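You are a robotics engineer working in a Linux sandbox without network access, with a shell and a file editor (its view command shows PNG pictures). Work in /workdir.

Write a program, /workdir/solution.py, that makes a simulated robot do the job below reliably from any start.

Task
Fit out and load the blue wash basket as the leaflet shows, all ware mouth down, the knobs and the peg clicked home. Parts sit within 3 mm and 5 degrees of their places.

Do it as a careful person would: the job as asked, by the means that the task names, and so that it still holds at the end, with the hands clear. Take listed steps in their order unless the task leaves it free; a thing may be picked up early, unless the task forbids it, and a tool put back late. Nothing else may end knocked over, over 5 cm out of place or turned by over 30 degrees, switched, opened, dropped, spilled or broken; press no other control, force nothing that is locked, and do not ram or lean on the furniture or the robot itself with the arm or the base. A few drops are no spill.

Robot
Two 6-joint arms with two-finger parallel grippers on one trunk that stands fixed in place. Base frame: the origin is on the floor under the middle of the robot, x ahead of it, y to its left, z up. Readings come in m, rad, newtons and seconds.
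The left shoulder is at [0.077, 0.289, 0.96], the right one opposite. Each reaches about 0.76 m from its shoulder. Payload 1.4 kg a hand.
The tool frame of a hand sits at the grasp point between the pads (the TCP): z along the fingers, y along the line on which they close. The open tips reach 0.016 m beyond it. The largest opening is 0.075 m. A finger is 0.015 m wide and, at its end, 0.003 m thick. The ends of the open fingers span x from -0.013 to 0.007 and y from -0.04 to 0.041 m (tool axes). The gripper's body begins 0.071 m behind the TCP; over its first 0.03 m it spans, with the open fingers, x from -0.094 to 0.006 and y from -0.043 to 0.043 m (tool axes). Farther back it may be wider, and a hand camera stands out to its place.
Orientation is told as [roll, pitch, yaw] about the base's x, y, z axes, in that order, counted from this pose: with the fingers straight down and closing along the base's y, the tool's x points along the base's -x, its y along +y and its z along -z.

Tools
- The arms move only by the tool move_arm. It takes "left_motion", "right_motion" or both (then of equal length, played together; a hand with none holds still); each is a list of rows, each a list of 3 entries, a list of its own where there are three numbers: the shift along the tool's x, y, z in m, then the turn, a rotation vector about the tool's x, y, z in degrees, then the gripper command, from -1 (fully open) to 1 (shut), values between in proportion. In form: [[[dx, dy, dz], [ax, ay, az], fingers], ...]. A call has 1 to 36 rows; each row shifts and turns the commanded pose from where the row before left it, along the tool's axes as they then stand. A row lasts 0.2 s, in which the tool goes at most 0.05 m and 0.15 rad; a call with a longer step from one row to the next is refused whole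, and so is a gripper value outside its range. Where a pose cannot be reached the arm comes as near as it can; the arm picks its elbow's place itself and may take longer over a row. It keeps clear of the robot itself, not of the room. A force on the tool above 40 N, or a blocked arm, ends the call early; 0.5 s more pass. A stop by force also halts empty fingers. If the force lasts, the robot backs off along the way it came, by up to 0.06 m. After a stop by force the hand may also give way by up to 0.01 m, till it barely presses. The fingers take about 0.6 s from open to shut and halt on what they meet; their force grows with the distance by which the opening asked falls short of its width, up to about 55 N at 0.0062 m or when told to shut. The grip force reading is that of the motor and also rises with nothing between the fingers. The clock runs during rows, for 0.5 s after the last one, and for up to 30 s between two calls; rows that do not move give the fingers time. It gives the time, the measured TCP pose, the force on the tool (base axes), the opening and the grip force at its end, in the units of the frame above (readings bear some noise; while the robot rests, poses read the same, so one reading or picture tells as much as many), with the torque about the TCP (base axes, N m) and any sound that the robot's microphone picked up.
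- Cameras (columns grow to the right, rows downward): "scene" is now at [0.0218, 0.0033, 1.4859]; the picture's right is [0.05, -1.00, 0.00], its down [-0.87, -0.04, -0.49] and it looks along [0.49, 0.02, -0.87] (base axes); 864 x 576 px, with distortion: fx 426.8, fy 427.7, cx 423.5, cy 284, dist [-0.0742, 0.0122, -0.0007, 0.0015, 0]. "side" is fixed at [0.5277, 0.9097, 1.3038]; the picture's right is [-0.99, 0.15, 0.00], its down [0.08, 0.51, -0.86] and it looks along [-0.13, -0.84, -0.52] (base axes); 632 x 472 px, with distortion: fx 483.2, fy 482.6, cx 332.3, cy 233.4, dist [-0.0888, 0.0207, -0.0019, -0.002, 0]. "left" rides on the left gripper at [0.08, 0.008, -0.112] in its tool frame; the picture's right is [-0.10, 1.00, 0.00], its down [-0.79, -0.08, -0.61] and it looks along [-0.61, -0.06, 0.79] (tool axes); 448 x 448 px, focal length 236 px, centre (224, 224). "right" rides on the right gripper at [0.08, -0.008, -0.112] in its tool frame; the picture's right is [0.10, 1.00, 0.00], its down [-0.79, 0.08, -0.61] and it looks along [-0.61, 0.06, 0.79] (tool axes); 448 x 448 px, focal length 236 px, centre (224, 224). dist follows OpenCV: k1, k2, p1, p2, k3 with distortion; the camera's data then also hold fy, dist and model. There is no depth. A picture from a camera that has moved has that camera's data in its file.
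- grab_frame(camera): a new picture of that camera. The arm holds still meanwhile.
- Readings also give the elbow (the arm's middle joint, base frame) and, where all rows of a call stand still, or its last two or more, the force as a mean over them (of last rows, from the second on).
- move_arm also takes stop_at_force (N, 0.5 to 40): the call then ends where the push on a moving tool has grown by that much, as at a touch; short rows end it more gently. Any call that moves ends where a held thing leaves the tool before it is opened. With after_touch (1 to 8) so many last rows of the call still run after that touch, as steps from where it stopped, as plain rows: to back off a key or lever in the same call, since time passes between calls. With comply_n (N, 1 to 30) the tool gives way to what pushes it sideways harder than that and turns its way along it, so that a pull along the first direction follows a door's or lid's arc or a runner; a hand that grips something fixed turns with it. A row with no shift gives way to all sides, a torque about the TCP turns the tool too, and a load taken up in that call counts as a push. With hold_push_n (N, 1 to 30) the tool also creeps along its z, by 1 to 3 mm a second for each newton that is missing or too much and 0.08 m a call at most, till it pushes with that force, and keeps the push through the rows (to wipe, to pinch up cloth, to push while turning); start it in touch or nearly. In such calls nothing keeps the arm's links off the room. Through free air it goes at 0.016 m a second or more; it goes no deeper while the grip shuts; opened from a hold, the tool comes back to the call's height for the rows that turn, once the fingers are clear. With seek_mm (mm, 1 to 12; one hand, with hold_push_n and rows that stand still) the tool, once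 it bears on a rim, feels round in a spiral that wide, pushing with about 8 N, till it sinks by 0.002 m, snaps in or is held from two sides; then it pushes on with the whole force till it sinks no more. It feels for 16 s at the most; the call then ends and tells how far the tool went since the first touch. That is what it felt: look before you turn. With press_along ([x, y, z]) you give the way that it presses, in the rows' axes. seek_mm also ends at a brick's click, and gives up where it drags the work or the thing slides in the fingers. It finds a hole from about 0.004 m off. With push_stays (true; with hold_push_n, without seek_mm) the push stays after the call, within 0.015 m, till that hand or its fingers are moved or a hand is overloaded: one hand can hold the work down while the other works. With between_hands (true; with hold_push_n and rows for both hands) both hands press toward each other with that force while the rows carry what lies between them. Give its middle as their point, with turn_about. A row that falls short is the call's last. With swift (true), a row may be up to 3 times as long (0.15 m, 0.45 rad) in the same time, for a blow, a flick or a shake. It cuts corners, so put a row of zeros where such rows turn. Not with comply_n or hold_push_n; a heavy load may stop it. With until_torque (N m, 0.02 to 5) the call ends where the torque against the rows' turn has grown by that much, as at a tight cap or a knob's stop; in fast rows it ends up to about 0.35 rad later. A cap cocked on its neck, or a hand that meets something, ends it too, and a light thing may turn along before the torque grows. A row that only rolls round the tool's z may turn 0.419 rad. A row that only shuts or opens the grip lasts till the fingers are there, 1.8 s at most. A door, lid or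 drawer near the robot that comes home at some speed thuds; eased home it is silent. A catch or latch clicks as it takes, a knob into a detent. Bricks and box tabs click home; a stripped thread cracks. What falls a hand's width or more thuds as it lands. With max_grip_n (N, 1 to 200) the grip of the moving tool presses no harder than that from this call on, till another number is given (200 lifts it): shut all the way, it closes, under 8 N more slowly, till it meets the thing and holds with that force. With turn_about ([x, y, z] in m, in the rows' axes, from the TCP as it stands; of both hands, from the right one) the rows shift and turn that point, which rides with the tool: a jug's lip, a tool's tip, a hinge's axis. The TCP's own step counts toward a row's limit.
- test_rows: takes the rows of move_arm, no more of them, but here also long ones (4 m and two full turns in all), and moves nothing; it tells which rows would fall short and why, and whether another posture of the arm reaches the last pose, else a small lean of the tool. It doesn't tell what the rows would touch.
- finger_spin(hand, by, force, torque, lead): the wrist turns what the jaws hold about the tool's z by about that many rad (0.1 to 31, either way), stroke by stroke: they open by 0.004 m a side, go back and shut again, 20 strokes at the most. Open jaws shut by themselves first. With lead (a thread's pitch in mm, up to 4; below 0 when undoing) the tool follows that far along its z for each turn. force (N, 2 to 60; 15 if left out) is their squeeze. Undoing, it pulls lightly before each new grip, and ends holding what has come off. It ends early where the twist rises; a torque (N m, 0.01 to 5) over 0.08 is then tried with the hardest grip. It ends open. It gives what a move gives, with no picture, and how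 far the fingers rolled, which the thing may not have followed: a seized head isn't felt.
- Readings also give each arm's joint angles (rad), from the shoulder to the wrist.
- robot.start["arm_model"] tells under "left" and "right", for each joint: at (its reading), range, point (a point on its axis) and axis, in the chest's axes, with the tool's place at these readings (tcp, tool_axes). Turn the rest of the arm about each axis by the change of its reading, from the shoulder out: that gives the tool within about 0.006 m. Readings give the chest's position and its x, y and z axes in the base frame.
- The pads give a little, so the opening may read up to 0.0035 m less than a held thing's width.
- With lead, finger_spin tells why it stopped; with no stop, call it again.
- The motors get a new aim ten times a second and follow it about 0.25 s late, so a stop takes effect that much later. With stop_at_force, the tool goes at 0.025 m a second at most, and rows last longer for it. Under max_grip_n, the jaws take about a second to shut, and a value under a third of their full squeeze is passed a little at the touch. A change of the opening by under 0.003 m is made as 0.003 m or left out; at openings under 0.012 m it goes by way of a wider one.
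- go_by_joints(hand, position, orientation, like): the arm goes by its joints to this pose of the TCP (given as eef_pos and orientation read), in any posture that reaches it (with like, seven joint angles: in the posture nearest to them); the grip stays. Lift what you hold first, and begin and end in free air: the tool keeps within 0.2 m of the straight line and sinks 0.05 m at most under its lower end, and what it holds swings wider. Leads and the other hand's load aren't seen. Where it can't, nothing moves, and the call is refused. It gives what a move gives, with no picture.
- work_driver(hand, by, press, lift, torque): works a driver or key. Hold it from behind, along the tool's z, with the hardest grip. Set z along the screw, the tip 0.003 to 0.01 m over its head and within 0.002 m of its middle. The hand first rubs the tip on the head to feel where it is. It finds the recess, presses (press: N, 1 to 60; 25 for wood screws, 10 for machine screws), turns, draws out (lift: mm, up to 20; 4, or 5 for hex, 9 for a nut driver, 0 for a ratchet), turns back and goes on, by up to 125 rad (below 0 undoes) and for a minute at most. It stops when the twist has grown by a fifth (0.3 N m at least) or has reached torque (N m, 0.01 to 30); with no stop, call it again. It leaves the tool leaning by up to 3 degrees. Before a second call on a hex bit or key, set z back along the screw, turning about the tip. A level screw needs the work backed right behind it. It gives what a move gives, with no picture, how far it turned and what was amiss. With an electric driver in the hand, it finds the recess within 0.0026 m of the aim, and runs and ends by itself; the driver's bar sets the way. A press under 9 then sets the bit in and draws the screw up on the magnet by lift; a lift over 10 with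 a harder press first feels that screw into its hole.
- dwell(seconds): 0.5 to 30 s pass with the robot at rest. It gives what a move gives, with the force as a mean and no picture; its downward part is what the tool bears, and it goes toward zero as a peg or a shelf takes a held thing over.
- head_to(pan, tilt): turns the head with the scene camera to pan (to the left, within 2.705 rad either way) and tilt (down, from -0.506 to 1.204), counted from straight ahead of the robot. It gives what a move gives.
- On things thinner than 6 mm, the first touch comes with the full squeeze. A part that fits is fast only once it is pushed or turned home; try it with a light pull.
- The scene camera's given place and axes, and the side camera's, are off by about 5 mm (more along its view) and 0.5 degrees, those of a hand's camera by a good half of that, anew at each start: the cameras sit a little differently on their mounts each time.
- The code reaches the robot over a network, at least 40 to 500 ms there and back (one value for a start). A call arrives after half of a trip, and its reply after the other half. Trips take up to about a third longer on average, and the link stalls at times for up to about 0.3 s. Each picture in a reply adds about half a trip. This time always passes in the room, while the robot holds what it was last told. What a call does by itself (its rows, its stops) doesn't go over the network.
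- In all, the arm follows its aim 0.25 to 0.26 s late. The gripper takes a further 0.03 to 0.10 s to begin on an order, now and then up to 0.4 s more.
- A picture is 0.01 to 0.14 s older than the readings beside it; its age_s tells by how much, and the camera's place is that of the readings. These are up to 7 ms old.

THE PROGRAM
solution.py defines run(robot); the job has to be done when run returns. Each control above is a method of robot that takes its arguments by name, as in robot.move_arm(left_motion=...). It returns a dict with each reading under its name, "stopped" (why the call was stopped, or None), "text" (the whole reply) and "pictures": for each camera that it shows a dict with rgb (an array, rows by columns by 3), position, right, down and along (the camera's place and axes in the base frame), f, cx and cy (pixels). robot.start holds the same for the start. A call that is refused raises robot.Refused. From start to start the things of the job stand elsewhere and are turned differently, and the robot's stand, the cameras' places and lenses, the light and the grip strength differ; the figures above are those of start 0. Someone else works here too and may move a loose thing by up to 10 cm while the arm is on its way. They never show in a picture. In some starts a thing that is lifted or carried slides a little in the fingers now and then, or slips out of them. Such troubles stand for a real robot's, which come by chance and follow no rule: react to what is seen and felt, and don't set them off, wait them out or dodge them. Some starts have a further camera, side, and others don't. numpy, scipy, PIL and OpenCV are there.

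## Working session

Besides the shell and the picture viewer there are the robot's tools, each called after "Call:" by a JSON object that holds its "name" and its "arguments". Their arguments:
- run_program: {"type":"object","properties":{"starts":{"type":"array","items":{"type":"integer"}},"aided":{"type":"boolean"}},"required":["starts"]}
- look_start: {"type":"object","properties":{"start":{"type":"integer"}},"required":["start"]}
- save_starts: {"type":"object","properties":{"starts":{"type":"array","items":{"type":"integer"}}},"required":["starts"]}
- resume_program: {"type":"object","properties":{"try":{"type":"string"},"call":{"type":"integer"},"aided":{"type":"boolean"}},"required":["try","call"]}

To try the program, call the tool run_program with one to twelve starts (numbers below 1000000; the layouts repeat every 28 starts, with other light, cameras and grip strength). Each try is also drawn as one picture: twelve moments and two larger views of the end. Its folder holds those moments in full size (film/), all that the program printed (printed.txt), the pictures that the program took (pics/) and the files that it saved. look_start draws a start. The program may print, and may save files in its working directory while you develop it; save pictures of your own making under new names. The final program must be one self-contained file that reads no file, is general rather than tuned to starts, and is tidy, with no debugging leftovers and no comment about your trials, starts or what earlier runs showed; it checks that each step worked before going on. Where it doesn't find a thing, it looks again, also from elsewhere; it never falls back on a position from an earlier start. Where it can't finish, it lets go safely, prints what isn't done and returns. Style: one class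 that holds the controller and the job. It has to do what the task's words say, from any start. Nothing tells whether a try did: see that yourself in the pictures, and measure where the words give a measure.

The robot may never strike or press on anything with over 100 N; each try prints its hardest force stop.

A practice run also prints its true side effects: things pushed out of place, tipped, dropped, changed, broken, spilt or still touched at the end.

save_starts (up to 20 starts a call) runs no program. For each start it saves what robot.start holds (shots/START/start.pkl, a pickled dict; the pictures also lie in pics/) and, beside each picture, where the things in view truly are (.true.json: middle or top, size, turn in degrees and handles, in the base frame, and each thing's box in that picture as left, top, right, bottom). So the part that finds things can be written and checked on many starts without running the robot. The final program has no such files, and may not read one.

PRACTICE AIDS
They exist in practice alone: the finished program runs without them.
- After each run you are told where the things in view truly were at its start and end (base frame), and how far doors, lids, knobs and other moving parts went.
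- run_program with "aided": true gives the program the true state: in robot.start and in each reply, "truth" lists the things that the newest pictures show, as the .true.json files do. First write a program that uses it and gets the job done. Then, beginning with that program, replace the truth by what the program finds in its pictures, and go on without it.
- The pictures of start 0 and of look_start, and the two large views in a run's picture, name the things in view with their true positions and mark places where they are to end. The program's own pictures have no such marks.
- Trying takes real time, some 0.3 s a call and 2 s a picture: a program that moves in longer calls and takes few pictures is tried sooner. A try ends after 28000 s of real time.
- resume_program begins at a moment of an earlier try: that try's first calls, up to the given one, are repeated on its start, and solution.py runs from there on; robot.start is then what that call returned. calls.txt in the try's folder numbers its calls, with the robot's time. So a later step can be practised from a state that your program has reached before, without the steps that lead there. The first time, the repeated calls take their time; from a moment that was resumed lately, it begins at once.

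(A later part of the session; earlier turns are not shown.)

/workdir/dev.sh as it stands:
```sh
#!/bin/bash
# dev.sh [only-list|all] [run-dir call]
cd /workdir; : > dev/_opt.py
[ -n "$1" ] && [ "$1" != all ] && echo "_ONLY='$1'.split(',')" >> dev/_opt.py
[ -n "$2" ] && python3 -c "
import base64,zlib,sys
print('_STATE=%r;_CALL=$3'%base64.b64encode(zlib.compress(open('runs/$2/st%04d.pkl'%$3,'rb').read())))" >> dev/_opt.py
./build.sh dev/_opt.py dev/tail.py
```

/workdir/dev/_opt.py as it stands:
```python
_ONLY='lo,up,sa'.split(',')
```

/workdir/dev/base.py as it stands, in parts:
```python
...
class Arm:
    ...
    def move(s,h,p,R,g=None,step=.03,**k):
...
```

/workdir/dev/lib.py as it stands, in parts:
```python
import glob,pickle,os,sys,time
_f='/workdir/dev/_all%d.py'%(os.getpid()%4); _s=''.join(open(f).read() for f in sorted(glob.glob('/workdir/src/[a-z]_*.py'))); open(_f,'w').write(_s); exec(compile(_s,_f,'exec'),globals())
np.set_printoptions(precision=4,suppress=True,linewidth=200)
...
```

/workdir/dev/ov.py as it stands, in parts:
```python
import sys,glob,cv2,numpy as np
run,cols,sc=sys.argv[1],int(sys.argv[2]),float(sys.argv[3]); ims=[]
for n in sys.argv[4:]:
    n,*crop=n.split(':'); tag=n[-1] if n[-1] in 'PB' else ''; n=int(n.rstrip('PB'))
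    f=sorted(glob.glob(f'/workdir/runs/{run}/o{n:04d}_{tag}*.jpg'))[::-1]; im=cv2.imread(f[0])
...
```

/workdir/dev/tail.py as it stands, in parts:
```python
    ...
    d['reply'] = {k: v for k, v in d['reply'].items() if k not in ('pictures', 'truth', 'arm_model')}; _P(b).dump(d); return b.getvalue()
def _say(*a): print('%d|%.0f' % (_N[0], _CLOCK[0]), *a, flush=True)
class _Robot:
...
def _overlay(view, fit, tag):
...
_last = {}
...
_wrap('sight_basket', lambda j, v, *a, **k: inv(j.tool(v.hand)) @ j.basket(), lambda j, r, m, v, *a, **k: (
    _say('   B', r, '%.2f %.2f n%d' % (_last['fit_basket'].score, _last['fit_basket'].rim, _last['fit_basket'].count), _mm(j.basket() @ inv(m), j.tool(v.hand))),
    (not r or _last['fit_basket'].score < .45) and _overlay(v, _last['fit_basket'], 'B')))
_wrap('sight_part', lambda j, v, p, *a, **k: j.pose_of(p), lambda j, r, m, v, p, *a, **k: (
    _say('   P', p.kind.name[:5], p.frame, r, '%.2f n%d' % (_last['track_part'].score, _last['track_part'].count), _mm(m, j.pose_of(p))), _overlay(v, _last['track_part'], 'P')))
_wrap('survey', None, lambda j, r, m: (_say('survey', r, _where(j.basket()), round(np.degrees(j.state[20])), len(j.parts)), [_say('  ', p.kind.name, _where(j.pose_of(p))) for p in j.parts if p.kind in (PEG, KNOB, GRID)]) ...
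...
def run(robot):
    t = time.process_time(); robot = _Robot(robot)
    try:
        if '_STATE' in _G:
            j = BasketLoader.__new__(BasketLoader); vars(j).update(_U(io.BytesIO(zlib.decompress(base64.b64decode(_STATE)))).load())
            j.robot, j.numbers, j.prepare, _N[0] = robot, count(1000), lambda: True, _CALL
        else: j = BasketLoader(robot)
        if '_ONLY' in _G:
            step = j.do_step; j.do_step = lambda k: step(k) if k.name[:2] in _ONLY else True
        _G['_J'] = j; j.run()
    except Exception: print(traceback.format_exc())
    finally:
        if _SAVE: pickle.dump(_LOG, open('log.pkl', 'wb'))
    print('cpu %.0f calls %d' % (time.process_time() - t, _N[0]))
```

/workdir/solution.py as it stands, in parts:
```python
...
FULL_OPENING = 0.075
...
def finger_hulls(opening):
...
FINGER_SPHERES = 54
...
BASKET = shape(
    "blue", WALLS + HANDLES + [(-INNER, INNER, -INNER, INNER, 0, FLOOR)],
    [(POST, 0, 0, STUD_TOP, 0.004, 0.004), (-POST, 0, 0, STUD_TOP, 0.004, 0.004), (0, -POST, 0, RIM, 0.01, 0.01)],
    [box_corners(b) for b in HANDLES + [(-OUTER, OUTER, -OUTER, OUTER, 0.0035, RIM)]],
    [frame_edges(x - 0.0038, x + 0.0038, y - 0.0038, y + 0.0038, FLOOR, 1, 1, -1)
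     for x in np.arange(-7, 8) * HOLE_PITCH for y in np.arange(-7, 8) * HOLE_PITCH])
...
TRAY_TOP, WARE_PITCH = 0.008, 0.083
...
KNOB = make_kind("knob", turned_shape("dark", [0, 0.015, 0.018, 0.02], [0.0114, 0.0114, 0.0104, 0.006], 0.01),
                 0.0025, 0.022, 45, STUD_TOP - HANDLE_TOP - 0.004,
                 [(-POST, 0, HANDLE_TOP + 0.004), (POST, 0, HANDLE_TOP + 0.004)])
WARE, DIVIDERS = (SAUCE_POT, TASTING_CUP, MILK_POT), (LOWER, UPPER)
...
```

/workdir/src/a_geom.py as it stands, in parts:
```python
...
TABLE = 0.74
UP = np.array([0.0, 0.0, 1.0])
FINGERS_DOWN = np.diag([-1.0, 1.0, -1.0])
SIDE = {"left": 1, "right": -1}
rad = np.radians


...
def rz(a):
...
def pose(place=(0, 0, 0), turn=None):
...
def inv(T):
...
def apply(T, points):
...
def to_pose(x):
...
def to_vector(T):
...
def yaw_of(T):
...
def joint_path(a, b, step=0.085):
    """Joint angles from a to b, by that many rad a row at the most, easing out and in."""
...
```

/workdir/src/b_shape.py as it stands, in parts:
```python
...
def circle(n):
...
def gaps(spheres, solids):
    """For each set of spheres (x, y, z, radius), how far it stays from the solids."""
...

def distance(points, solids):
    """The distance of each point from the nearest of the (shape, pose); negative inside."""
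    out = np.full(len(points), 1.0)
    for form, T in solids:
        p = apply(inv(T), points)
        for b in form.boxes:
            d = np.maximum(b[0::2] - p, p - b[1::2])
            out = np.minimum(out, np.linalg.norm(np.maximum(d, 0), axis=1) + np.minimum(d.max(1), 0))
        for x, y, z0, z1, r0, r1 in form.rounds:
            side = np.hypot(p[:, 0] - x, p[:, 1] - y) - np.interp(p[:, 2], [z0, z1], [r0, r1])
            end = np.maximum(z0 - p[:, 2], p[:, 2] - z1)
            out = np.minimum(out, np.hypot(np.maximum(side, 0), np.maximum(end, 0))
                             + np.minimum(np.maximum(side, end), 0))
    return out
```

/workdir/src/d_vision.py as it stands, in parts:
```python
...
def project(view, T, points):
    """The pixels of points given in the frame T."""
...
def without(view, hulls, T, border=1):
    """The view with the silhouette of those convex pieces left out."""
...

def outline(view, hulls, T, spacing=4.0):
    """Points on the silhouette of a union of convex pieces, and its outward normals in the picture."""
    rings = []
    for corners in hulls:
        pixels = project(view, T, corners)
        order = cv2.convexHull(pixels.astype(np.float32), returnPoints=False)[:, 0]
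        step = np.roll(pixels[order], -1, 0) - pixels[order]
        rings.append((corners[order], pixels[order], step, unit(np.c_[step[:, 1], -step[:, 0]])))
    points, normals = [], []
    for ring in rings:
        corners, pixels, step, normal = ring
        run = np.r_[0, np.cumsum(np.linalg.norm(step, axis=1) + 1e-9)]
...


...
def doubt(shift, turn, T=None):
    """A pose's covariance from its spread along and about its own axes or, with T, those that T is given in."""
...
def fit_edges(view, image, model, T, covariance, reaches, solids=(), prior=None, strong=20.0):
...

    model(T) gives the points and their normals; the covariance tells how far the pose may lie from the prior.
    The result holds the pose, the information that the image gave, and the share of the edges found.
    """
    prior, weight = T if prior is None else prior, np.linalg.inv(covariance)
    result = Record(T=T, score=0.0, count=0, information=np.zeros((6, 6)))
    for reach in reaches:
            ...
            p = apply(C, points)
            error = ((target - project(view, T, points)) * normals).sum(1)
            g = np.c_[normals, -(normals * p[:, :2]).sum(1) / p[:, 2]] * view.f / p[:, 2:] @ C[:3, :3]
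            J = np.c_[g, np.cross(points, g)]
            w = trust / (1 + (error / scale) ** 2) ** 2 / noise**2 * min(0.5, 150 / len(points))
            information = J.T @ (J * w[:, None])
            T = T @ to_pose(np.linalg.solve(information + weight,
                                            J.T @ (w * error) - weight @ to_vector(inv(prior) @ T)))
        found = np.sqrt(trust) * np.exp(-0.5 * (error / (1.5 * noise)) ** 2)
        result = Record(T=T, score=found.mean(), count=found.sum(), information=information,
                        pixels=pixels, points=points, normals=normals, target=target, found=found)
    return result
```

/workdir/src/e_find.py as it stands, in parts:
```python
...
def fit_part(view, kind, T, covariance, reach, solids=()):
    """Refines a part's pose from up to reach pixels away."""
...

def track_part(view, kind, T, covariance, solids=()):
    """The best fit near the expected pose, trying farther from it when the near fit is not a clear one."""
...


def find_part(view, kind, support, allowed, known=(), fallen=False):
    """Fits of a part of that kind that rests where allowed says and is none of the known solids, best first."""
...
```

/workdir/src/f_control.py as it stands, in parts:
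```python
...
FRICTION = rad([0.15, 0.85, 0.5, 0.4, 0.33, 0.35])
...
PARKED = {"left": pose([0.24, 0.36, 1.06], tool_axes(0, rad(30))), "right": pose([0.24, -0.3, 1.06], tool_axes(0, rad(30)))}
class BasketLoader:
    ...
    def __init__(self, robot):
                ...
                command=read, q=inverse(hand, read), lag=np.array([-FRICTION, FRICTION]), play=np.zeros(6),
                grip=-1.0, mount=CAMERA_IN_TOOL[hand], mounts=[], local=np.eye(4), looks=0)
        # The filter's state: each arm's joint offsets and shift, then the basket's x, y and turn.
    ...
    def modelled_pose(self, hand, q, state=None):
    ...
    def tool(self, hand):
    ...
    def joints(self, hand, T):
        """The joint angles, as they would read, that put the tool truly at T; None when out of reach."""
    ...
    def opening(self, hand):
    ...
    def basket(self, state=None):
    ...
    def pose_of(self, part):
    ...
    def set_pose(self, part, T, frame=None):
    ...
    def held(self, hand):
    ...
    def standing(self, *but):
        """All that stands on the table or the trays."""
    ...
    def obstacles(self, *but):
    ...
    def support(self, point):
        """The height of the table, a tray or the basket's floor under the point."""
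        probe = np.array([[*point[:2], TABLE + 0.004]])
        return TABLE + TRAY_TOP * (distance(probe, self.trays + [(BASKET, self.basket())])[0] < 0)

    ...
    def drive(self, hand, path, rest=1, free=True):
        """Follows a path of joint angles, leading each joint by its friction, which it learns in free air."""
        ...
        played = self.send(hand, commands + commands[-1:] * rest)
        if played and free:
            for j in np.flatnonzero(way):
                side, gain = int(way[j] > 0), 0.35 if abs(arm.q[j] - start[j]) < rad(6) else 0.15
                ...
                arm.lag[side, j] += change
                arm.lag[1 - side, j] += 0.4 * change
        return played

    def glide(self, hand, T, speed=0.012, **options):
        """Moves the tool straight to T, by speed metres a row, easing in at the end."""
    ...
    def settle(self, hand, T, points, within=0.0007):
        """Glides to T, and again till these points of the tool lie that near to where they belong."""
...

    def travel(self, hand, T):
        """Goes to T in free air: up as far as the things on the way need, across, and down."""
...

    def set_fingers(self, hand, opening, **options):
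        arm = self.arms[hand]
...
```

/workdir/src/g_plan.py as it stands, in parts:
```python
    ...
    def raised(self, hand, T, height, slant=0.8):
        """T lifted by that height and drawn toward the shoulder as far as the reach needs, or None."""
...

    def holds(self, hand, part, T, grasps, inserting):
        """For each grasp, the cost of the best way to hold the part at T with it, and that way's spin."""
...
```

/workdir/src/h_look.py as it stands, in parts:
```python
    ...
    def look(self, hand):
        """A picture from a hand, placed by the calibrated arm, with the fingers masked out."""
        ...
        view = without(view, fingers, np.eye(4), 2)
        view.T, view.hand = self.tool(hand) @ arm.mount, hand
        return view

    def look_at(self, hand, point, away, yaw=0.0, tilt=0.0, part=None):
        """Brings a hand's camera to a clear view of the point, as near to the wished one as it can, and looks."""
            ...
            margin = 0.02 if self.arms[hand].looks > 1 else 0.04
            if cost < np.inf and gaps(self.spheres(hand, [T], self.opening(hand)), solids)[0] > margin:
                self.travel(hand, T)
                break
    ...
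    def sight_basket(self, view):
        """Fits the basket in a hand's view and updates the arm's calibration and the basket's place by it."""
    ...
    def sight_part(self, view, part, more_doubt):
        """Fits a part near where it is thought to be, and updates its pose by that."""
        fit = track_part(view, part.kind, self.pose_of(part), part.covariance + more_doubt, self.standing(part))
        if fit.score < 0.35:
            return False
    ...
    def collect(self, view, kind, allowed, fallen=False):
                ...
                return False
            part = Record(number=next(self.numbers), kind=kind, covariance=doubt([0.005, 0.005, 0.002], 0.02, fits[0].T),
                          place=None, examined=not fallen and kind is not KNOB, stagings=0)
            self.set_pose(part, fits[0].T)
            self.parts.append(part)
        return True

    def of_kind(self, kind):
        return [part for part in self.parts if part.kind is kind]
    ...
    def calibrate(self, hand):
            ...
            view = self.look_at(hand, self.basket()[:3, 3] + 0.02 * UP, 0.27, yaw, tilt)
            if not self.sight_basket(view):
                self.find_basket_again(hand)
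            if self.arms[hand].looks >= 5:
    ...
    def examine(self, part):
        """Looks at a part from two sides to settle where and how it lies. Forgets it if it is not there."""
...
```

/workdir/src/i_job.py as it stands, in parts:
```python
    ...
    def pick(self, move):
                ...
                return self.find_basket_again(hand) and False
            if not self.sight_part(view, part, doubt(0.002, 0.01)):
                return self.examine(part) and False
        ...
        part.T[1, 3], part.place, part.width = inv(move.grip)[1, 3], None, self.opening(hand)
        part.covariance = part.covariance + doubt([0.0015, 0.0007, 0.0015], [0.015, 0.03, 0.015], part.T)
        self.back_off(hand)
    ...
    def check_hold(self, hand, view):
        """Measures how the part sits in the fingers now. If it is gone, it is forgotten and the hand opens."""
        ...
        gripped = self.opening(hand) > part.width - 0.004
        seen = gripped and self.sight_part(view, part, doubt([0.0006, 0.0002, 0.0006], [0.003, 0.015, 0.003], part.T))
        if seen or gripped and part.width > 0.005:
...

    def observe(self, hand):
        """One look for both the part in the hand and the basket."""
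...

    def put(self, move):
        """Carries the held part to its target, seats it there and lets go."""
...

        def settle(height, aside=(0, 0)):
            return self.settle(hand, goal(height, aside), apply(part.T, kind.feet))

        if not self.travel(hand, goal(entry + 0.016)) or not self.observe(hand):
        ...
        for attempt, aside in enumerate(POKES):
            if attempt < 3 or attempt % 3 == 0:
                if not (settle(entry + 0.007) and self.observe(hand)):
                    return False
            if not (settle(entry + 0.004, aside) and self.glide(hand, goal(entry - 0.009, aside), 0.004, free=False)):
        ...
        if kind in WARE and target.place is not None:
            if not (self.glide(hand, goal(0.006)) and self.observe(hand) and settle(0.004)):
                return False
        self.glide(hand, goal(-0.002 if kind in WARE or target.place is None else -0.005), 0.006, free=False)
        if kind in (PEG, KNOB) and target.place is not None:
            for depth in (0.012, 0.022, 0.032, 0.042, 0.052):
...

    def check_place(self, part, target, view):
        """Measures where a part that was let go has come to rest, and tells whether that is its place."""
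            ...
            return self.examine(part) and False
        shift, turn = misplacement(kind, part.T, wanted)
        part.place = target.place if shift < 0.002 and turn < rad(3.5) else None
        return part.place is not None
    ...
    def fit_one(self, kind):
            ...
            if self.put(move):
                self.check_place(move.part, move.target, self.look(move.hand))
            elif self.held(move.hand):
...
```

View /workdir/v/a.png

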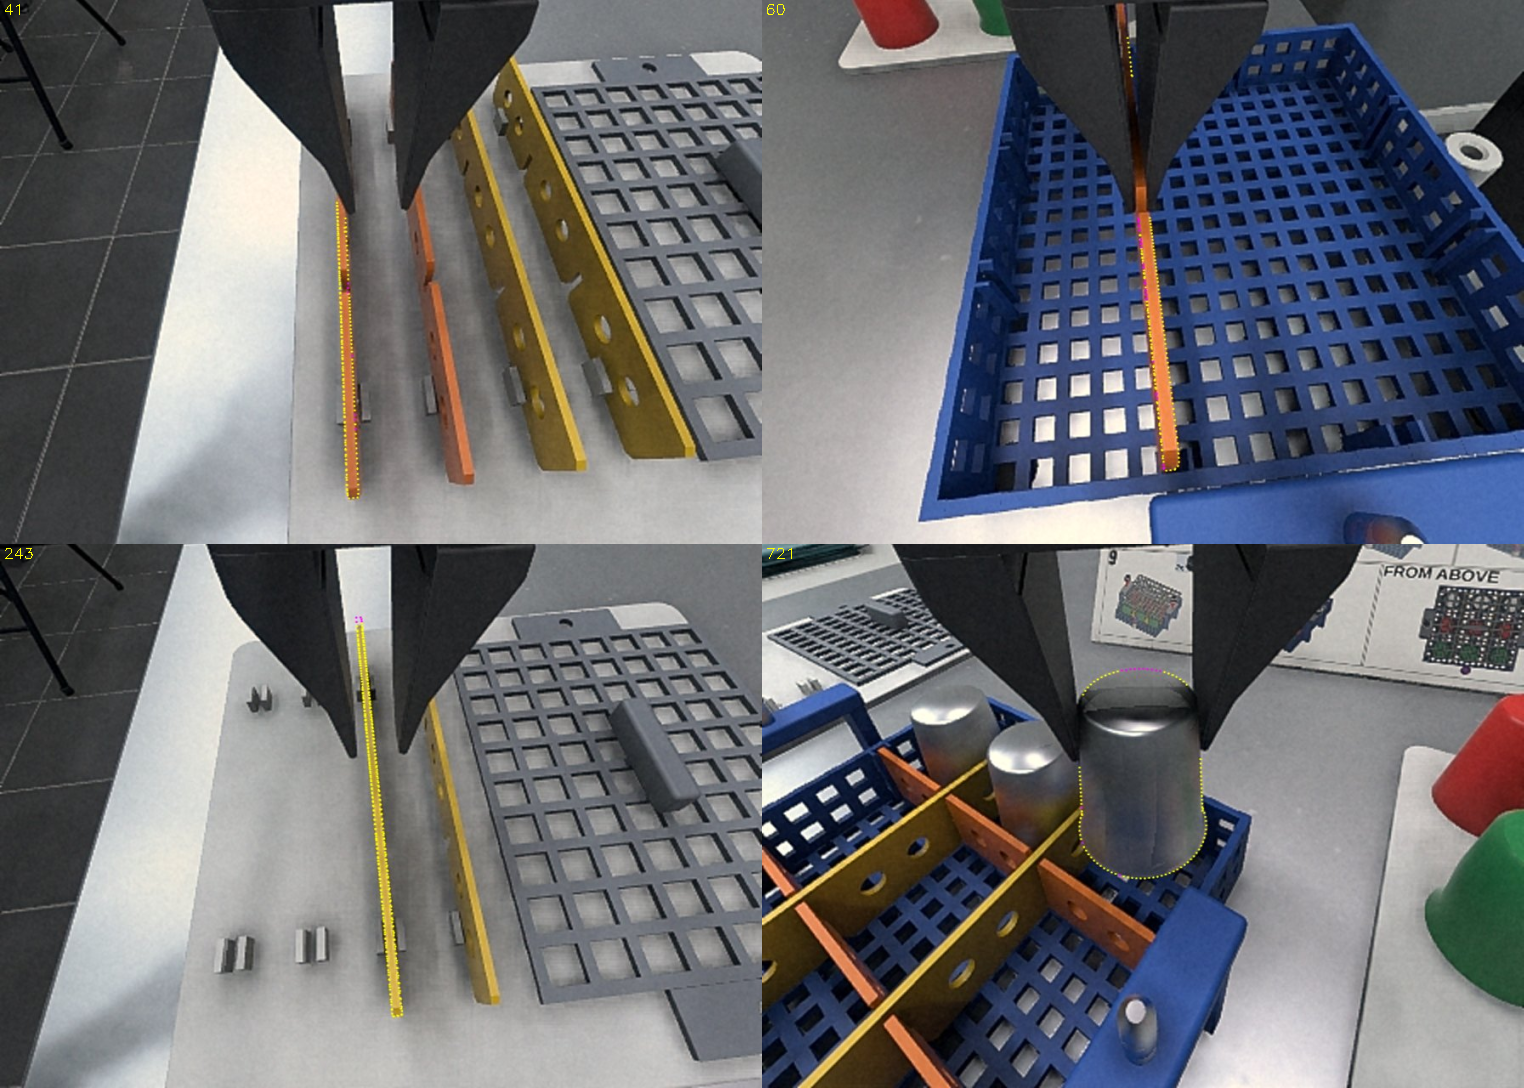

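```bash
cd /workdir; cat > dev/ed.py <<'E'
def sub(p,*pairs):
    p='/workdir/src/'+p; s=open(p).read()
    for a,b in zip(pairs[::2],pairs[1::2]):
        if isinstance(a,tuple):
            i=s.index(a[0]); k=s.index(a[1],i) if a[1] else len(s); s=s[:i]+b+s[k:]
        else:
            assert a in s,(p,a); s=s.replace(a,b)
    open(p,'w').write(s)
E
python3 - <<'E'
import sys; sys.path.insert(0,'/workdir/dev')
from ed import sub
sub('d_vision.py',
'''    prior, weight = T if prior is None else prior, np.linalg.inv(covariance)
''','''    prior, weight, swell = T if prior is None else prior, np.linalg.inv(covariance), 0.0
''',
'''    The result holds the pose, the information that the image gave, and the share of the edges found.
''','''    Blur makes things look a little swollen or shrunk, so that is fitted too. The result holds the pose,
    the information that the image gave, and the share of the edges found.
''',
("            error = ((target - project","        found = np.sqrt"),'''            error = ((target - project(view, T, points)) * normals).sum(1)
            g = np.c_[normals, -(normals * p[:, :2]).sum(1) / p[:, 2]] * view.f / p[:, 2:] @ C[:3, :3]
            J = np.c_[g, np.cross(points, g)]
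            w = trust / (1 + ((error - swell) / scale) ** 2) ** 2 / noise**2 * min(0.5, 150 / len(points))
            share = w / (w.sum() + 1 / 0.4**2)
            weighted = (J - share @ J) * w[:, None]
            information = J.T @ weighted
            step = np.linalg.solve(information + weight, weighted.T @ error - weight @ to_vector(inv(prior) @ T))
            T, swell = T @ to_pose(step), share @ (error - J @ step)
''',
"np.exp(-0.5 * (error / (1.5 * noise)) ** 2)","np.exp(-0.5 * ((error - np.clip(swell, -0.5, 0.5)) / (1.5 * noise)) ** 2)",
"pixels=pixels, points=points, normals=normals, target=target, found=found)","pixels=pixels, normals=normals, found=found, swell=swell)",
"def outline(view",'''def without_spheres(view, spheres):
    valid = view.valid.copy()
    for (x, y, z), radius in zip(apply(inv(view.T), spheres[:, :3]), spheres[:, 3]):
        if z > 0.05:
            cv2.circle(valid, (view.centre + view.f * np.array([x, y]) / z).astype(int), int(view.f * radius / z) + 1, 0, -1)
    return Record(**{**vars(view), "valid": valid})


def outline(view''')
sub('e_find.py',("def track_part","def find_part"),'''def track_part(view, kind, T, covariance, loose, solids=()):
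    """The best fit near the expected pose or, when that is not a clear one, as far off as loose allows."""
    fit = fit_part(view, kind, T, covariance, 7, solids)
    for reach, share in ((11, 0.25), (24, 1)):
        if fit.score < 0.75:
            other = fit_part(view, kind, T, covariance + share * loose, reach, solids)
            fit = other if other.score > 1.1 * fit.score + 0.02 else fit
    return fit


''')
sub('b_shape.py','''def distance(points''','''def sphere_gaps(spheres, others):
    """For each set of spheres, how far it stays from the other spheres."""
    apart = np.linalg.norm(spheres[:, :, None, :3] - others[:, :3], axis=-1)
    return (apart - spheres[:, :, None, 3] - others[:, 3]).min((1, 2))


def distance(points''')
sub('a_geom.py','SIDE = {"left": 1, "right": -1}\n','SIDE = {"left": 1, "right": -1}\nOTHER = {"left": "right", "right": "left"}\n')
sub('f_control.py',
'''        probe = np.array([[*point[:2], TABLE + 0.004]])
        return TABLE + TRAY_TOP * (distance(probe, self.trays + [(BASKET, self.basket())])[0] < 0)''','''        probe = np.array([[*point[:2], TABLE + 0.004]])
        return TABLE + TRAY_TOP * (not self.trays or distance(probe, self.trays + [(BASKET, self.basket())])[0] < 0)''',
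"local=np.eye(4), looks=0)","local=np.eye(4), looks=0, watching=False)",
'''        if played and free:
''','''        if played and free and np.linalg.norm(self.reply[hand + "_wrist_force"]) < 4:
''',
'''                arm.lag[1 - side, j] += 0.4 * change
''','''                arm.lag[1 - side, j] += 0.4 * change
            arm.lag = np.clip(arm.lag, [-2 * FRICTION, -0.2 * FRICTION], [0.2 * FRICTION, 2 * FRICTION])
''',
("    def travel(self","    def set_fingers"),'''    def route(self, hand, T):
        """The joint path to T that goes up as far as the things on the way need, across, and down."""
        arm, part = self.arms[hand], self.held(hand)
        ends, goal, routes = (self.tool(hand), T), self.joints(hand, T), []
        for level in np.arange(min(end[2, 3] for end in ends), 1.14, 0.02):
            vias = [self.raised(hand, end, level - end[2, 3]) if level > end[2, 3] else end for end in ends]
            vias = [None if via is None else self.joints(hand, via) for via in vias]
            if goal is None or any(q is None for q in vias):
                continue
            across = [self.modelled_pose(hand, q) for q in [vias[0]] + joint_path(*vias)]
            spheres = self.spheres(hand, across, self.opening(hand), part)
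            room, apart = gaps(spheres, self.obstacles(part)).min(), sphere_gaps(spheres, self.other_arm(hand)).min()
            routes.append(Record(room=min(room, 0.018), apart=apart, path=(
                joint_path(arm.q, vias[0], 0.07) + joint_path(*vias) + joint_path(vias[1], goal, 0.06))))
            if room >= 0.018:
                break
        return max(routes, key=lambda route: route.room, default=None)

    def travel(self, hand, T):
        """Goes to T through free air, after the other hand has made way if it has to."""
        arm = self.arms[hand]
        arm.local, arm.watching = np.eye(4), False
        route = self.route(hand, T)
        if route and route.apart < 0.045 and T is not PARKED[hand] and not self.held(OTHER[hand]):
            self.park(OTHER[hand])
        return bool(route) and self.drive(hand, route.path)

    def park(self, hand):
        for _ in range(2):
            if np.linalg.norm(self.tool(hand)[:3, 3] - PARKED[hand][:3, 3]) > 0.05:
                self.travel(hand, PARKED[hand])

''')
sub('g_plan.py','''    def holds(self''','''    def other_arm(self, hand):
        other = OTHER[hand]
        return self.spheres(other, [self.tool(other)], self.opening(other))[0]

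    def holds(self''')
sub('h_look.py',
'''        view.T, view.hand = self.tool(hand) @ arm.mount, hand
        return view
''','''        view.T, view.hand, other = self.tool(hand) @ arm.mount, hand, OTHER[hand]
        view = without(view, finger_hulls(self.opening(other)), self.tool(other), 2)
        return without_spheres(view, self.other_arm(hand)[FINGER_SPHERES:])

    def watch(self, hand):
        """A picture of the basket from aside, by the hand that is idle; None if the basket is not made out."""
        if self.arms[hand].watching:
            view = self.look(hand)
        else:
            self.set_fingers(hand, FULL_OPENING)
            view = self.look_at(hand, self.basket()[:3, 3] + 0.04 * UP, 0.38, 0, 35, apart=0.07)
        self.arms[hand].watching = self.sight_basket(view)
        return view if self.arms[hand].watching else None
''',
"def look_at(self, hand, point, away, yaw=0.0, tilt=0.0, part=None):","def look_at(self, hand, point, away, yaw=0.0, tilt=0.0, part=None, apart=-1.0):",
'''            if cost < np.inf and gaps(self.spheres(hand, [T], self.opening(hand)), solids)[0] > margin:
''','''            spheres = self.spheres(hand, [T], self.opening(hand))
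            if cost < np.inf and gaps(spheres, solids)[0] > margin and sphere_gaps(spheres, self.other_arm(hand))[0] > apart:
''',
'''        fit = track_part(view, part.kind, self.pose_of(part), part.covariance + more_doubt, self.standing(part))
''','''        T = self.pose_of(part)
        loose = (doubt([0.005, 0.0005, 0.005], [0.01, 0.12, 0.01], part.T) if part.frame in SIDE
                 else doubt([0.012, 0.012, 0], [0, 0, 0.12], T))
        fit = track_part(view, part.kind, T, part.covariance + more_doubt, loose, self.standing(part))
''',
'''            part = Record(number=next(self.numbers), kind=kind, covariance=doubt([0.005, 0.005, 0.002], 0.02, fits[0].T),
                          place=None, examined=not fallen and kind is not KNOB, stagings=0)
            self.set_pose(part, fits[0].T)
''','''            T = fits[0].T
            part = Record(number=next(self.numbers), kind=kind, place=None, stagings=0,
                          examined=not fallen and kind is not KNOB)
            self.set_pose(part, self.at_rest(part, T) if part.examined else T)
            part.covariance = doubt([0.005, 0.005, 0.001], [0.003, 0.003, 0.03], T)
''',
'''    def of_kind(self''','''    def at_rest(self, part, T):
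        """The pose T made level, and set on the surface under it."""
        return pose([*T[:2, 3], self.support(T[:3, 3]) + part.kind.below], rz(yaw_of(T)))

    def of_kind(self''')
sub('i_job.py',
"if not self.sight_part(view, part, doubt(0.002, 0.01)):","if not self.sight_part(view, part, doubt([0.002, 0.002, 0.0005], [0.002, 0.002, 0.01], before)):",
"doubt([0.0015, 0.0007, 0.0015], [0.015, 0.03, 0.015], part.T)","doubt([0.001, 0.0007, 0.001], 0.03 if part.kind.round else 0.004, part.T)",
"doubt([0.0006, 0.0002, 0.0006], [0.003, 0.015, 0.003], part.T))","doubt(0.0003, 0.008 if part.kind.round else 0.002, part.T))",
("    def observe(self","    def put(self"),'''    def observe(self, hand, aside=True):
        """Measures the part in the hand and the basket, by the hand's own camera and from aside by the other's."""
        view, part = self.look(hand), self.held(hand)
        if not self.check_hold(hand, view):
            return False
        self.sight_basket(view)
        second = aside and self.watch(OTHER[hand])
        if second and self.sight_part(second, part, doubt([0.0015, 0.0003, 0.002], [0.003, 0.03, 0.003], part.T)):
            view.T = self.tool(hand) @ self.arms[hand].mount
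            self.sight_part(view, part, doubt(0.0003, 0.002))
        return True

''',
'''                if not (settle(entry + 0.007) and self.observe(hand)):
''','''                if not (settle(entry + 0.007) and self.observe(hand, attempt > 0)):
''',
'''            if not (self.glide(hand, goal(0.006)) and self.observe(hand) and settle(0.004)):
                return False
        self.glide(hand, goal(-0.002 if kind in WARE or target.place is None else -0.005), 0.006, free=False)
''','''            if not (self.glide(hand, goal(0.008)) and self.observe(hand, False)):
                return False
            for _ in range(4):
                settle(0.005, within=0.0012)
                self.glide(hand, goal(-0.001), 0.004, free=False)
                if np.linalg.norm((apply(self.pose_of(part), kind.feet) - apply(self.pose_of(target), kind.feet))[0, :2]) < 0.0011:
                    break
        else:
            self.glide(hand, goal(-0.001 if target.place is None else -0.005), 0.006, free=False)
''',
'''        def settle(height, aside=(0, 0)):
            return self.settle(hand, goal(height, aside), apply(part.T, kind.feet))
''','''        def settle(height, aside=(0, 0), within=0.002 if kind in WARE else 0.0009):
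            return self.settle(hand, goal(height, aside), apply(part.T, kind.feet), within)
''',
'''            if attempt < 3 or attempt % 3 == 0:
''','''            if attempt % 3 == 1 or attempt == 0 and kind not in WARE:
''',
("        self.sight_basket(view)\n        if not self.sight_part(view, part, 0):","        shift, turn = mis"),'''        views = [self.watch(OTHER[hand]), self.look(hand)]
        self.sight_basket(views[1])
        if not any([view and self.sight_part(view, part, doubt(0.0003, 0.002)) for view in views]):
            return self.examine(part) and False
''',
"def check_place(self, part, target, view):","def check_place(self, part, target, hand):","move.target, self.look(move.hand))","move.target, move.hand)",
"shift < 0.002 and","shift < 0.0022 and")
E
python3 - <<'E'
p='/workdir/dev/tail.py'; s=open(p).read()
s=s.replace("def _say(*a): print('%d|%.0f' % (_N[0], _CLOCK[0]), *a, flush=True)","_OUT = open('dbg.txt', 'w') if _SAVE else None\ndef _say(*a): print('%d|%.0f' % (_N[0], _CLOCK[0]), *a, flush=True, file=_OUT)")
s=s.replace("_say('   B', r,","_say('   B', v.hand[0], r,").replace("_say('   P', p.kind.name[:5], p.frame, r, '%.2f n%d' % (_last['track_part'].score, _last['track_part'].count)","_say('   P', v.hand[0], p.kind.name[:5], p.frame, r, '%.2f n%d s%.1f' % (_last['track_part'].score, _last['track_part'].count, getattr(_last['track_part'], 'swell', 9))")
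s=s.replace("_overlay(v, _last['track_part'], 'P')","_overlay(v, _last['track_part'], 'P' + v.hand[0])").replace("_last['fit_basket'], 'B')","_last['fit_basket'], 'B' + v.hand[0])")
s=s.replace("except Exception: print(traceback.format_exc())","except Exception: print(traceback.format_exc()[-700:]); _say(traceback.format_exc())")
open(p,'w').write(s)
p='/workdir/dev/ov.py'; s=open(p).read()
s=s.replace("tag=n[-1] if n[-1] in 'PB' else ''; n=int(n.rstrip('PB'))","tag=n.lstrip('0123456789'); n=int(n[:len(n)-len(tag)])").replace("run,cols,sc=sys.argv[1],","run,cols,sc=sys.argv[1],").replace("n,*crop=n.split(':');","n,*crop=n.split(':'); run,n=n.split('/') if '/' in n else (run,n);")
open(p,'w').write(s)
E
cat > dev/rp.py <<'E'
"""offline replay: rp.py run-dir [last call]"""
import sys,os,pickle,cv2
run=sys.argv[1]; L=pickle.load(open(f'/workdir/runs/{run}/log.pkl','rb')); last=int(sys.argv[2]) if len(sys.argv)>2 else 1e9
class End(Exception): pass
class Replay:
    Refused=End; start=L[0][2]; i=0
    def __getattr__(s,name):
        def call(**kw):
            s.i+=1
            if s.i>=len(L) or s.i>last or L[s.i][0]!=name: raise End('at %d wanted %s'%(s.i,name))
            r=dict(L[s.i][2]); r['pictures']={c:{k:(cv2.imdecode(v,1) if k=='rgb' else v) for k,v in p.items()} for c,p in r['pictures'].items()}; return r
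        return call
if __name__=='__main__':
    G={'_SAVE':False}; exec(compile(open('/workdir/solution.py').read(),'/workdir/solution.py','exec'),G); G['run'](Replay())
E
./dev.sh lo,up,sa; export OMP_NUM_THREADS=1; python3 dev/rp.py 012_start2 60 | cut -c1-130 | tail -42
```

```text
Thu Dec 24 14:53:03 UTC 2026
                    ~~~~~~~~~~~~~~~~~~^^^^^^
  File "/workdir/dev/rp.py", line 10, in call
    if s.i>=len(L) or s.i>last or L[s.i][0]!=name: raise End('at %d wanted %s'%(s.i,name))
                                                   ^^^^^^^^^^^^^^^^^^^^^^^^^^^^^^^^^^^^^^^
End: at 40 wanted grab_frame

40|95 Traceback (most recent call last):
  File "/workdir/solution.py", line 1654, in run
    _G['_J'] = j; j.run()
                  ~~~~~^^
  File "/workdir/solution.py", line 1565, in run
    if not self.do_step(kind):
           ~~~~~~~~~~~~^^^^^^
  File "/workdir/solution.py", line 1653, in <lambda>
    step = j.do_step; j.do_step = lambda k: step(k) if k.name[:2] in _ONLY else True
                                            ~~~~^^^
  File "/workdir/solution.py", line 1552, in do_step
    if not self.open_places(kind) or not self.fit_one(kind):
                                         ~~~~~~~~~~~~^^^^^^
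  File "/workdir/solution.py", line 1622, in g
    m = before(self, *a, **k) if before else None; r = f(self, *a, **k)
                                                       ~^^^^^^^^^^^^^^^
  File "/workdir/solution.py", line 1542, in fit_one
    if self.pick(move):
       ~~~~~~~~~^^^^^^
  File "/workdir/solution.py", line 1622, in g
    m = before(self, *a, **k) if before else None; r = f(self, *a, **k)
                                                       ~^^^^^^^^^^^^^^^
  File "/workdir/solution.py", line 1402, in pick
    view = self.look(hand)
  File "/workdir/solution.py", line 1088, in look
    view = make_view(self.robot.grab_frame(camera=hand)["pictures"][hand])
                     ~~~~~~~~~~~~~~~~~~~~~^^^^^^^^^^^^^
  File "/workdir/solution.py", line 1597, in call
    _N[0] += 1; r = getattr(s.r, name)(**kw); _CLOCK[0] = r.get('clock', _CLOCK[0]); q = dict(r)
                    ~~~~~~~~~~~~~~~~~~^^^^^^
  File "/workdir/dev/rp.py", line 10, in call
    if s.i>=len(L) or s.i>last or L[s.i][0]!=name: raise End('at %d wanted %s'%(s.i,name))
                                                   ^^^^^^^^^^^^^^^^^^^^^^^^^^^^^^^^^^^^^^^
End: at 40 wanted grab_frame

cpu 17 calls 40
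```

```bash
cd /workdir && wc -l src/*.py dev/*.py && ls runs && cat build.sh dev.sh && cat dev/tail.py
```

```text
   141 src/a_geom.py
    92 src/b_shape.py
   169 src/c_models.py
   191 src/d_vision.py
   178 src/e_find.py
   196 src/f_control.py
   115 src/g_plan.py
   229 src/h_look.py
   264 src/i_job.py
  1495 dev/_all0.py
  1495 dev/_all1.py
  1513 dev/_all2.py
  1513 dev/_all3.py
     1 dev/_opt.py
    67 dev/base.py
    40 dev/c1.py
    26 dev/c2.py
    28 dev/c3.py
    13 dev/c4.py
     8 dev/ed.py
    13 dev/f1.py
    22 dev/f2.py
    40 dev/f3.py
    12 dev/h1.py
    13 dev/lay.py
    32 dev/lib.py
    21 dev/m1.py
    40 dev/m2.py
    14 dev/m3.py
    14 dev/m4.py
     8 dev/m5.py
    19 dev/m6.py
    17 dev/m7.py
    10 dev/m8.py
    10 dev/ov.py
    34 dev/p1.py
     8 dev/p2.py
    13 dev/p3.py
     6 dev/p4.py
    14 dev/rp.py
    22 dev/s1.py
    19 dev/s2.py
    13 dev/s3.py
    15 dev/t1.py
    13 dev/t2.py
    24 dev/t3.py
    45 dev/t4.py
    38 dev/t5.py
    14 dev/t6.py
    82 dev/tail.py
    21 dev/v1.py
     9 dev/v2.py
    15 dev/v3.py
    49 dev/v4.py
     9 dev/v5.py
    56 dev/vis0.py
  8578 total
003_start1
004_start1
005_start1
006_start1
007_start1
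008_start13
008_start14
008_start2
008_start21
008_start3
008_start7
009_start2
009_start7
010_start2
011_start2
012_start2
#!/bin/bash
cd /workdir; cat src/[a-z]_*.py "$@" > solution.py; python3 -m py_compile solution.py && date
#!/bin/bash
# dev.sh [only-list|all] [run-dir call]
cd /workdir; : > dev/_opt.py
[ -n "$1" ] && [ "$1" != all ] && echo "_ONLY='$1'.split(',')" >> dev/_opt.py
[ -n "$2" ] && python3 -c "
import base64,zlib,sys
print('_STATE=%r;_CALL=$3'%base64.b64encode(zlib.compress(open('runs/$2/st%04d.pkl'%$3,'rb').read())))" >> dev/_opt.py
./build.sh dev/_opt.py dev/tail.py

# ================= development only
import pickle, time, io, base64, zlib, traceback
np.set_printoptions(precision=1, suppress=True, linewidth=200)
_G = globals(); _N = [0]; _LOG = []; _CLOCK = [0]; _SAVE = _G.get('_SAVE', True)
_IDS = {id(k): ('k', i) for i, k in enumerate(STEPS)}
_IDS.update({id(T): ('p', i, n) for i, k in enumerate(STEPS) for n, T in enumerate(k.places)})
class _P(pickle.Pickler):
    def persistent_id(self, o): return _IDS.get(id(o))
class _U(pickle.Unpickler):
    def persistent_load(self, p): return STEPS[p[1]] if p[0] == 'k' else STEPS[p[1]].places[p[2]]
def _dump(j):
    b = io.BytesIO(); d = {k: v for k, v in vars(j).items() if k not in ('robot', 'numbers', 'prepare', 'do_step')}
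    d['reply'] = {k: v for k, v in d['reply'].items() if k not in ('pictures', 'truth', 'arm_model')}; _P(b).dump(d); return b.getvalue()
_OUT = open('dbg.txt', 'w') if _SAVE else None
def _say(*a): print('%d|%.0f' % (_N[0], _CLOCK[0]), *a, flush=True, file=_OUT)
class _Robot:
    def __init__(s, r): s.r = r; s.start = r.start; s.Refused = r.Refused; _LOG.append(('start', {}, {k: v for k, v in r.start.items() if k != 'pictures'}))
    def __getattr__(s, name):
        def call(**kw):
            _N[0] += 1; r = getattr(s.r, name)(**kw); _CLOCK[0] = r.get('clock', _CLOCK[0]); q = dict(r)
            q['pictures'] = {c: {k: (cv2.imencode('.png', v)[1] if k == 'rgb' else v) for k, v in p.items()} for c, p in (r.get('pictures') or {}).items()} if _SAVE else {}
            _LOG.append((name, kw, q))
            if r.get('stopped'): _say('  STOP', r['stopped'][:110])
            for line in r.get('text', '').split('\n'):
                if any(w in line.lower() for w in ('sound', 'click', 'thud', 'hear')): _say('  SOUND', line[:120])
            return r
        return call
def _overlay(view, fit, tag):
    if not _SAVE or not hasattr(fit, 'pixels'): return
    im = cv2.resize(view.rgb.clip(0, 255).astype(np.uint8), None, fx=2, fy=2, interpolation=cv2.INTER_CUBIC)
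    for p, f in zip(fit.pixels, fit.found): cv2.circle(im, tuple(int(x) for x in np.round((p * 2 + .5) * 16)), 10, (255, 255, 0) if f > .4 else (255, 0, 255), -1, cv2.LINE_AA, 4)
    if im.shape[0] == 896: im = im[:640][::-1, ::-1]
    cv2.imwrite('o%04d_%s.jpg' % (_N[0], tag), np.ascontiguousarray(im[..., ::-1]), [1, 85])
_last = {}
def _keep(name):
    f = _G[name]
    def g(*a, **k): _last[name] = r = f(*a, **k); return r
    _G[name] = g
_keep('fit_basket'); _keep('track_part')
def _mm(A, B): v = to_vector(inv(A) @ B); return '%s%s' % (A[:3, :3] @ v[:3] * 1e3, np.degrees(A[:3, :3] @ v[3:]))
def _where(T): return '%s ax%s' % (np.round(T[:3, 3] * 1e3).astype(int), np.round(T[:3, 2] * 100).astype(int))
def _wrap(name, before=None, after=None):
    f = getattr(BasketLoader, name)
    def g(self, *a, **k):
        m = before(self, *a, **k) if before else None; r = f(self, *a, **k)
        if after: after(self, r, m, *a, **k)
        return r
    setattr(BasketLoader, name, g)
_wrap('sight_basket', lambda j, v, *a, **k: inv(j.tool(v.hand)) @ j.basket(), lambda j, r, m, v, *a, **k: (
    _say('   B', v.hand[0], r, '%.2f %.2f n%d' % (_last['fit_basket'].score, _last['fit_basket'].rim, _last['fit_basket'].count), _mm(j.basket() @ inv(m), j.tool(v.hand))),
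    (not r or _last['fit_basket'].score < .45) and _overlay(v, _last['fit_basket'], 'B' + v.hand[0])))
_wrap('sight_part', lambda j, v, p, *a, **k: j.pose_of(p), lambda j, r, m, v, p, *a, **k: (
    _say('   P', v.hand[0], p.kind.name[:5], p.frame, r, '%.2f n%d s%.1f' % (_last['track_part'].score, _last['track_part'].count, getattr(_last['track_part'], 'swell', 9)), _mm(m, j.pose_of(p))), _overlay(v, _last['track_part'], 'P' + v.hand[0])))
_wrap('survey', None, lambda j, r, m: (_say('survey', r, _where(j.basket()), round(np.degrees(j.state[20])), len(j.parts)), [_say('  ', p.kind.name, _where(j.pose_of(p))) for p in j.parts if p.kind in (PEG, KNOB, GRID)]))
_wrap('calibrate', None, lambda j, r, m, h: _say('calibrate', h, r, np.degrees(j.errors(h)[0]), j.errors(h)[1] * 1e3, (j.arms[h].mount - CAMERA_IN_TOOL[h])[:3, 3] * 1e3))
_wrap('drag_basket', None, lambda j, r, m, h, route: _say('drag', r, len(route), _where(j.basket()), round(np.degrees(j.state[20])), 'goal', _where(route[-1])))
_wrap('examine', None, lambda j, r, m, p: _say(' examine', p.kind.name, r, _where(j.pose_of(p)), getattr(p, 'note', '')))
_wrap('search', None, lambda j, r, m, k: _say(' search', k.name, r, [_where(j.pose_of(p)) for p in j.of_kind(k) if p.place is None]))
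_wrap('plan', lambda j, *a, **k: time.process_time(), lambda j, r, m, *a, **k: _say('PLAN', None if r is None else '%s %s %s tilt %.0f w%.0f cost %.0f -> %s %s t%.0f' % (
    r.part.kind.name, _where(j.pose_of(r.part)), r.hand, -np.degrees(np.arctan2(r.grip[2, 0], -r.grip[2, 2])), r.width * 1e3, r.cost, 'stage' if r.target.place is None else 'place', _where(j.pose_of(r.target)), time.process_time() - m)))
_wrap('pick', None, lambda j, r, m, mv: _say(' pick', r, 'open %.1f' % (1e3 * j.opening(mv.hand)), 'F %.0f' % j.reply[mv.hand + '_finger_force']))
_wrap('put', None, lambda j, r, m, mv: _say(' put', r))
_wrap('glide', None, lambda j, r, m, h, T, *a, **k: _say('    g', r, _mm(T, j.tool(h)), 'z%.1f' % (1e3 * (j.tool(h)[2, 3] - TABLE)), np.array(j.reply[h + '_wrist_force'])))
_wrap('check_place', None, lambda j, r, m, p, t, *a: _say('CHECK', p.kind.name, r, _mm(pose(t.T[:3, 3], p.T[:3, :3]), p.T)[:-10], 'turn %.1f' % np.degrees(misplacement(p.kind, p.T, t.T)[1])))
def _check(j, r, m, *a, **k):
    if _SAVE: open('st%04d.pkl' % _N[0], 'wb').write(_dump(j))
_wrap('fit_one', None, _check); _wrap('prepare', None, _check)
def run(robot):
    t = time.process_time(); robot = _Robot(robot)
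    try:
        if '_STATE' in _G:
            j = BasketLoader.__new__(BasketLoader); vars(j).update(_U(io.BytesIO(zlib.decompress(base64.b64decode(_STATE)))).load())
            j.robot, j.numbers, j.prepare, _N[0] = robot, count(1000), lambda: True, _CALL
        else: j = BasketLoader(robot)
        if '_ONLY' in _G:
            step = j.do_step; j.do_step = lambda k: step(k) if k.name[:2] in _ONLY else True
        _G['_J'] = j; j.run()
    except Exception: print(traceback.format_exc()[-700:]); _say(traceback.format_exc())
    finally:
        if _SAVE: pickle.dump(_LOG, open('log.pkl', 'wb'))
    print('cpu %.0f calls %d' % (time.process_time() - t, _N[0]))
```

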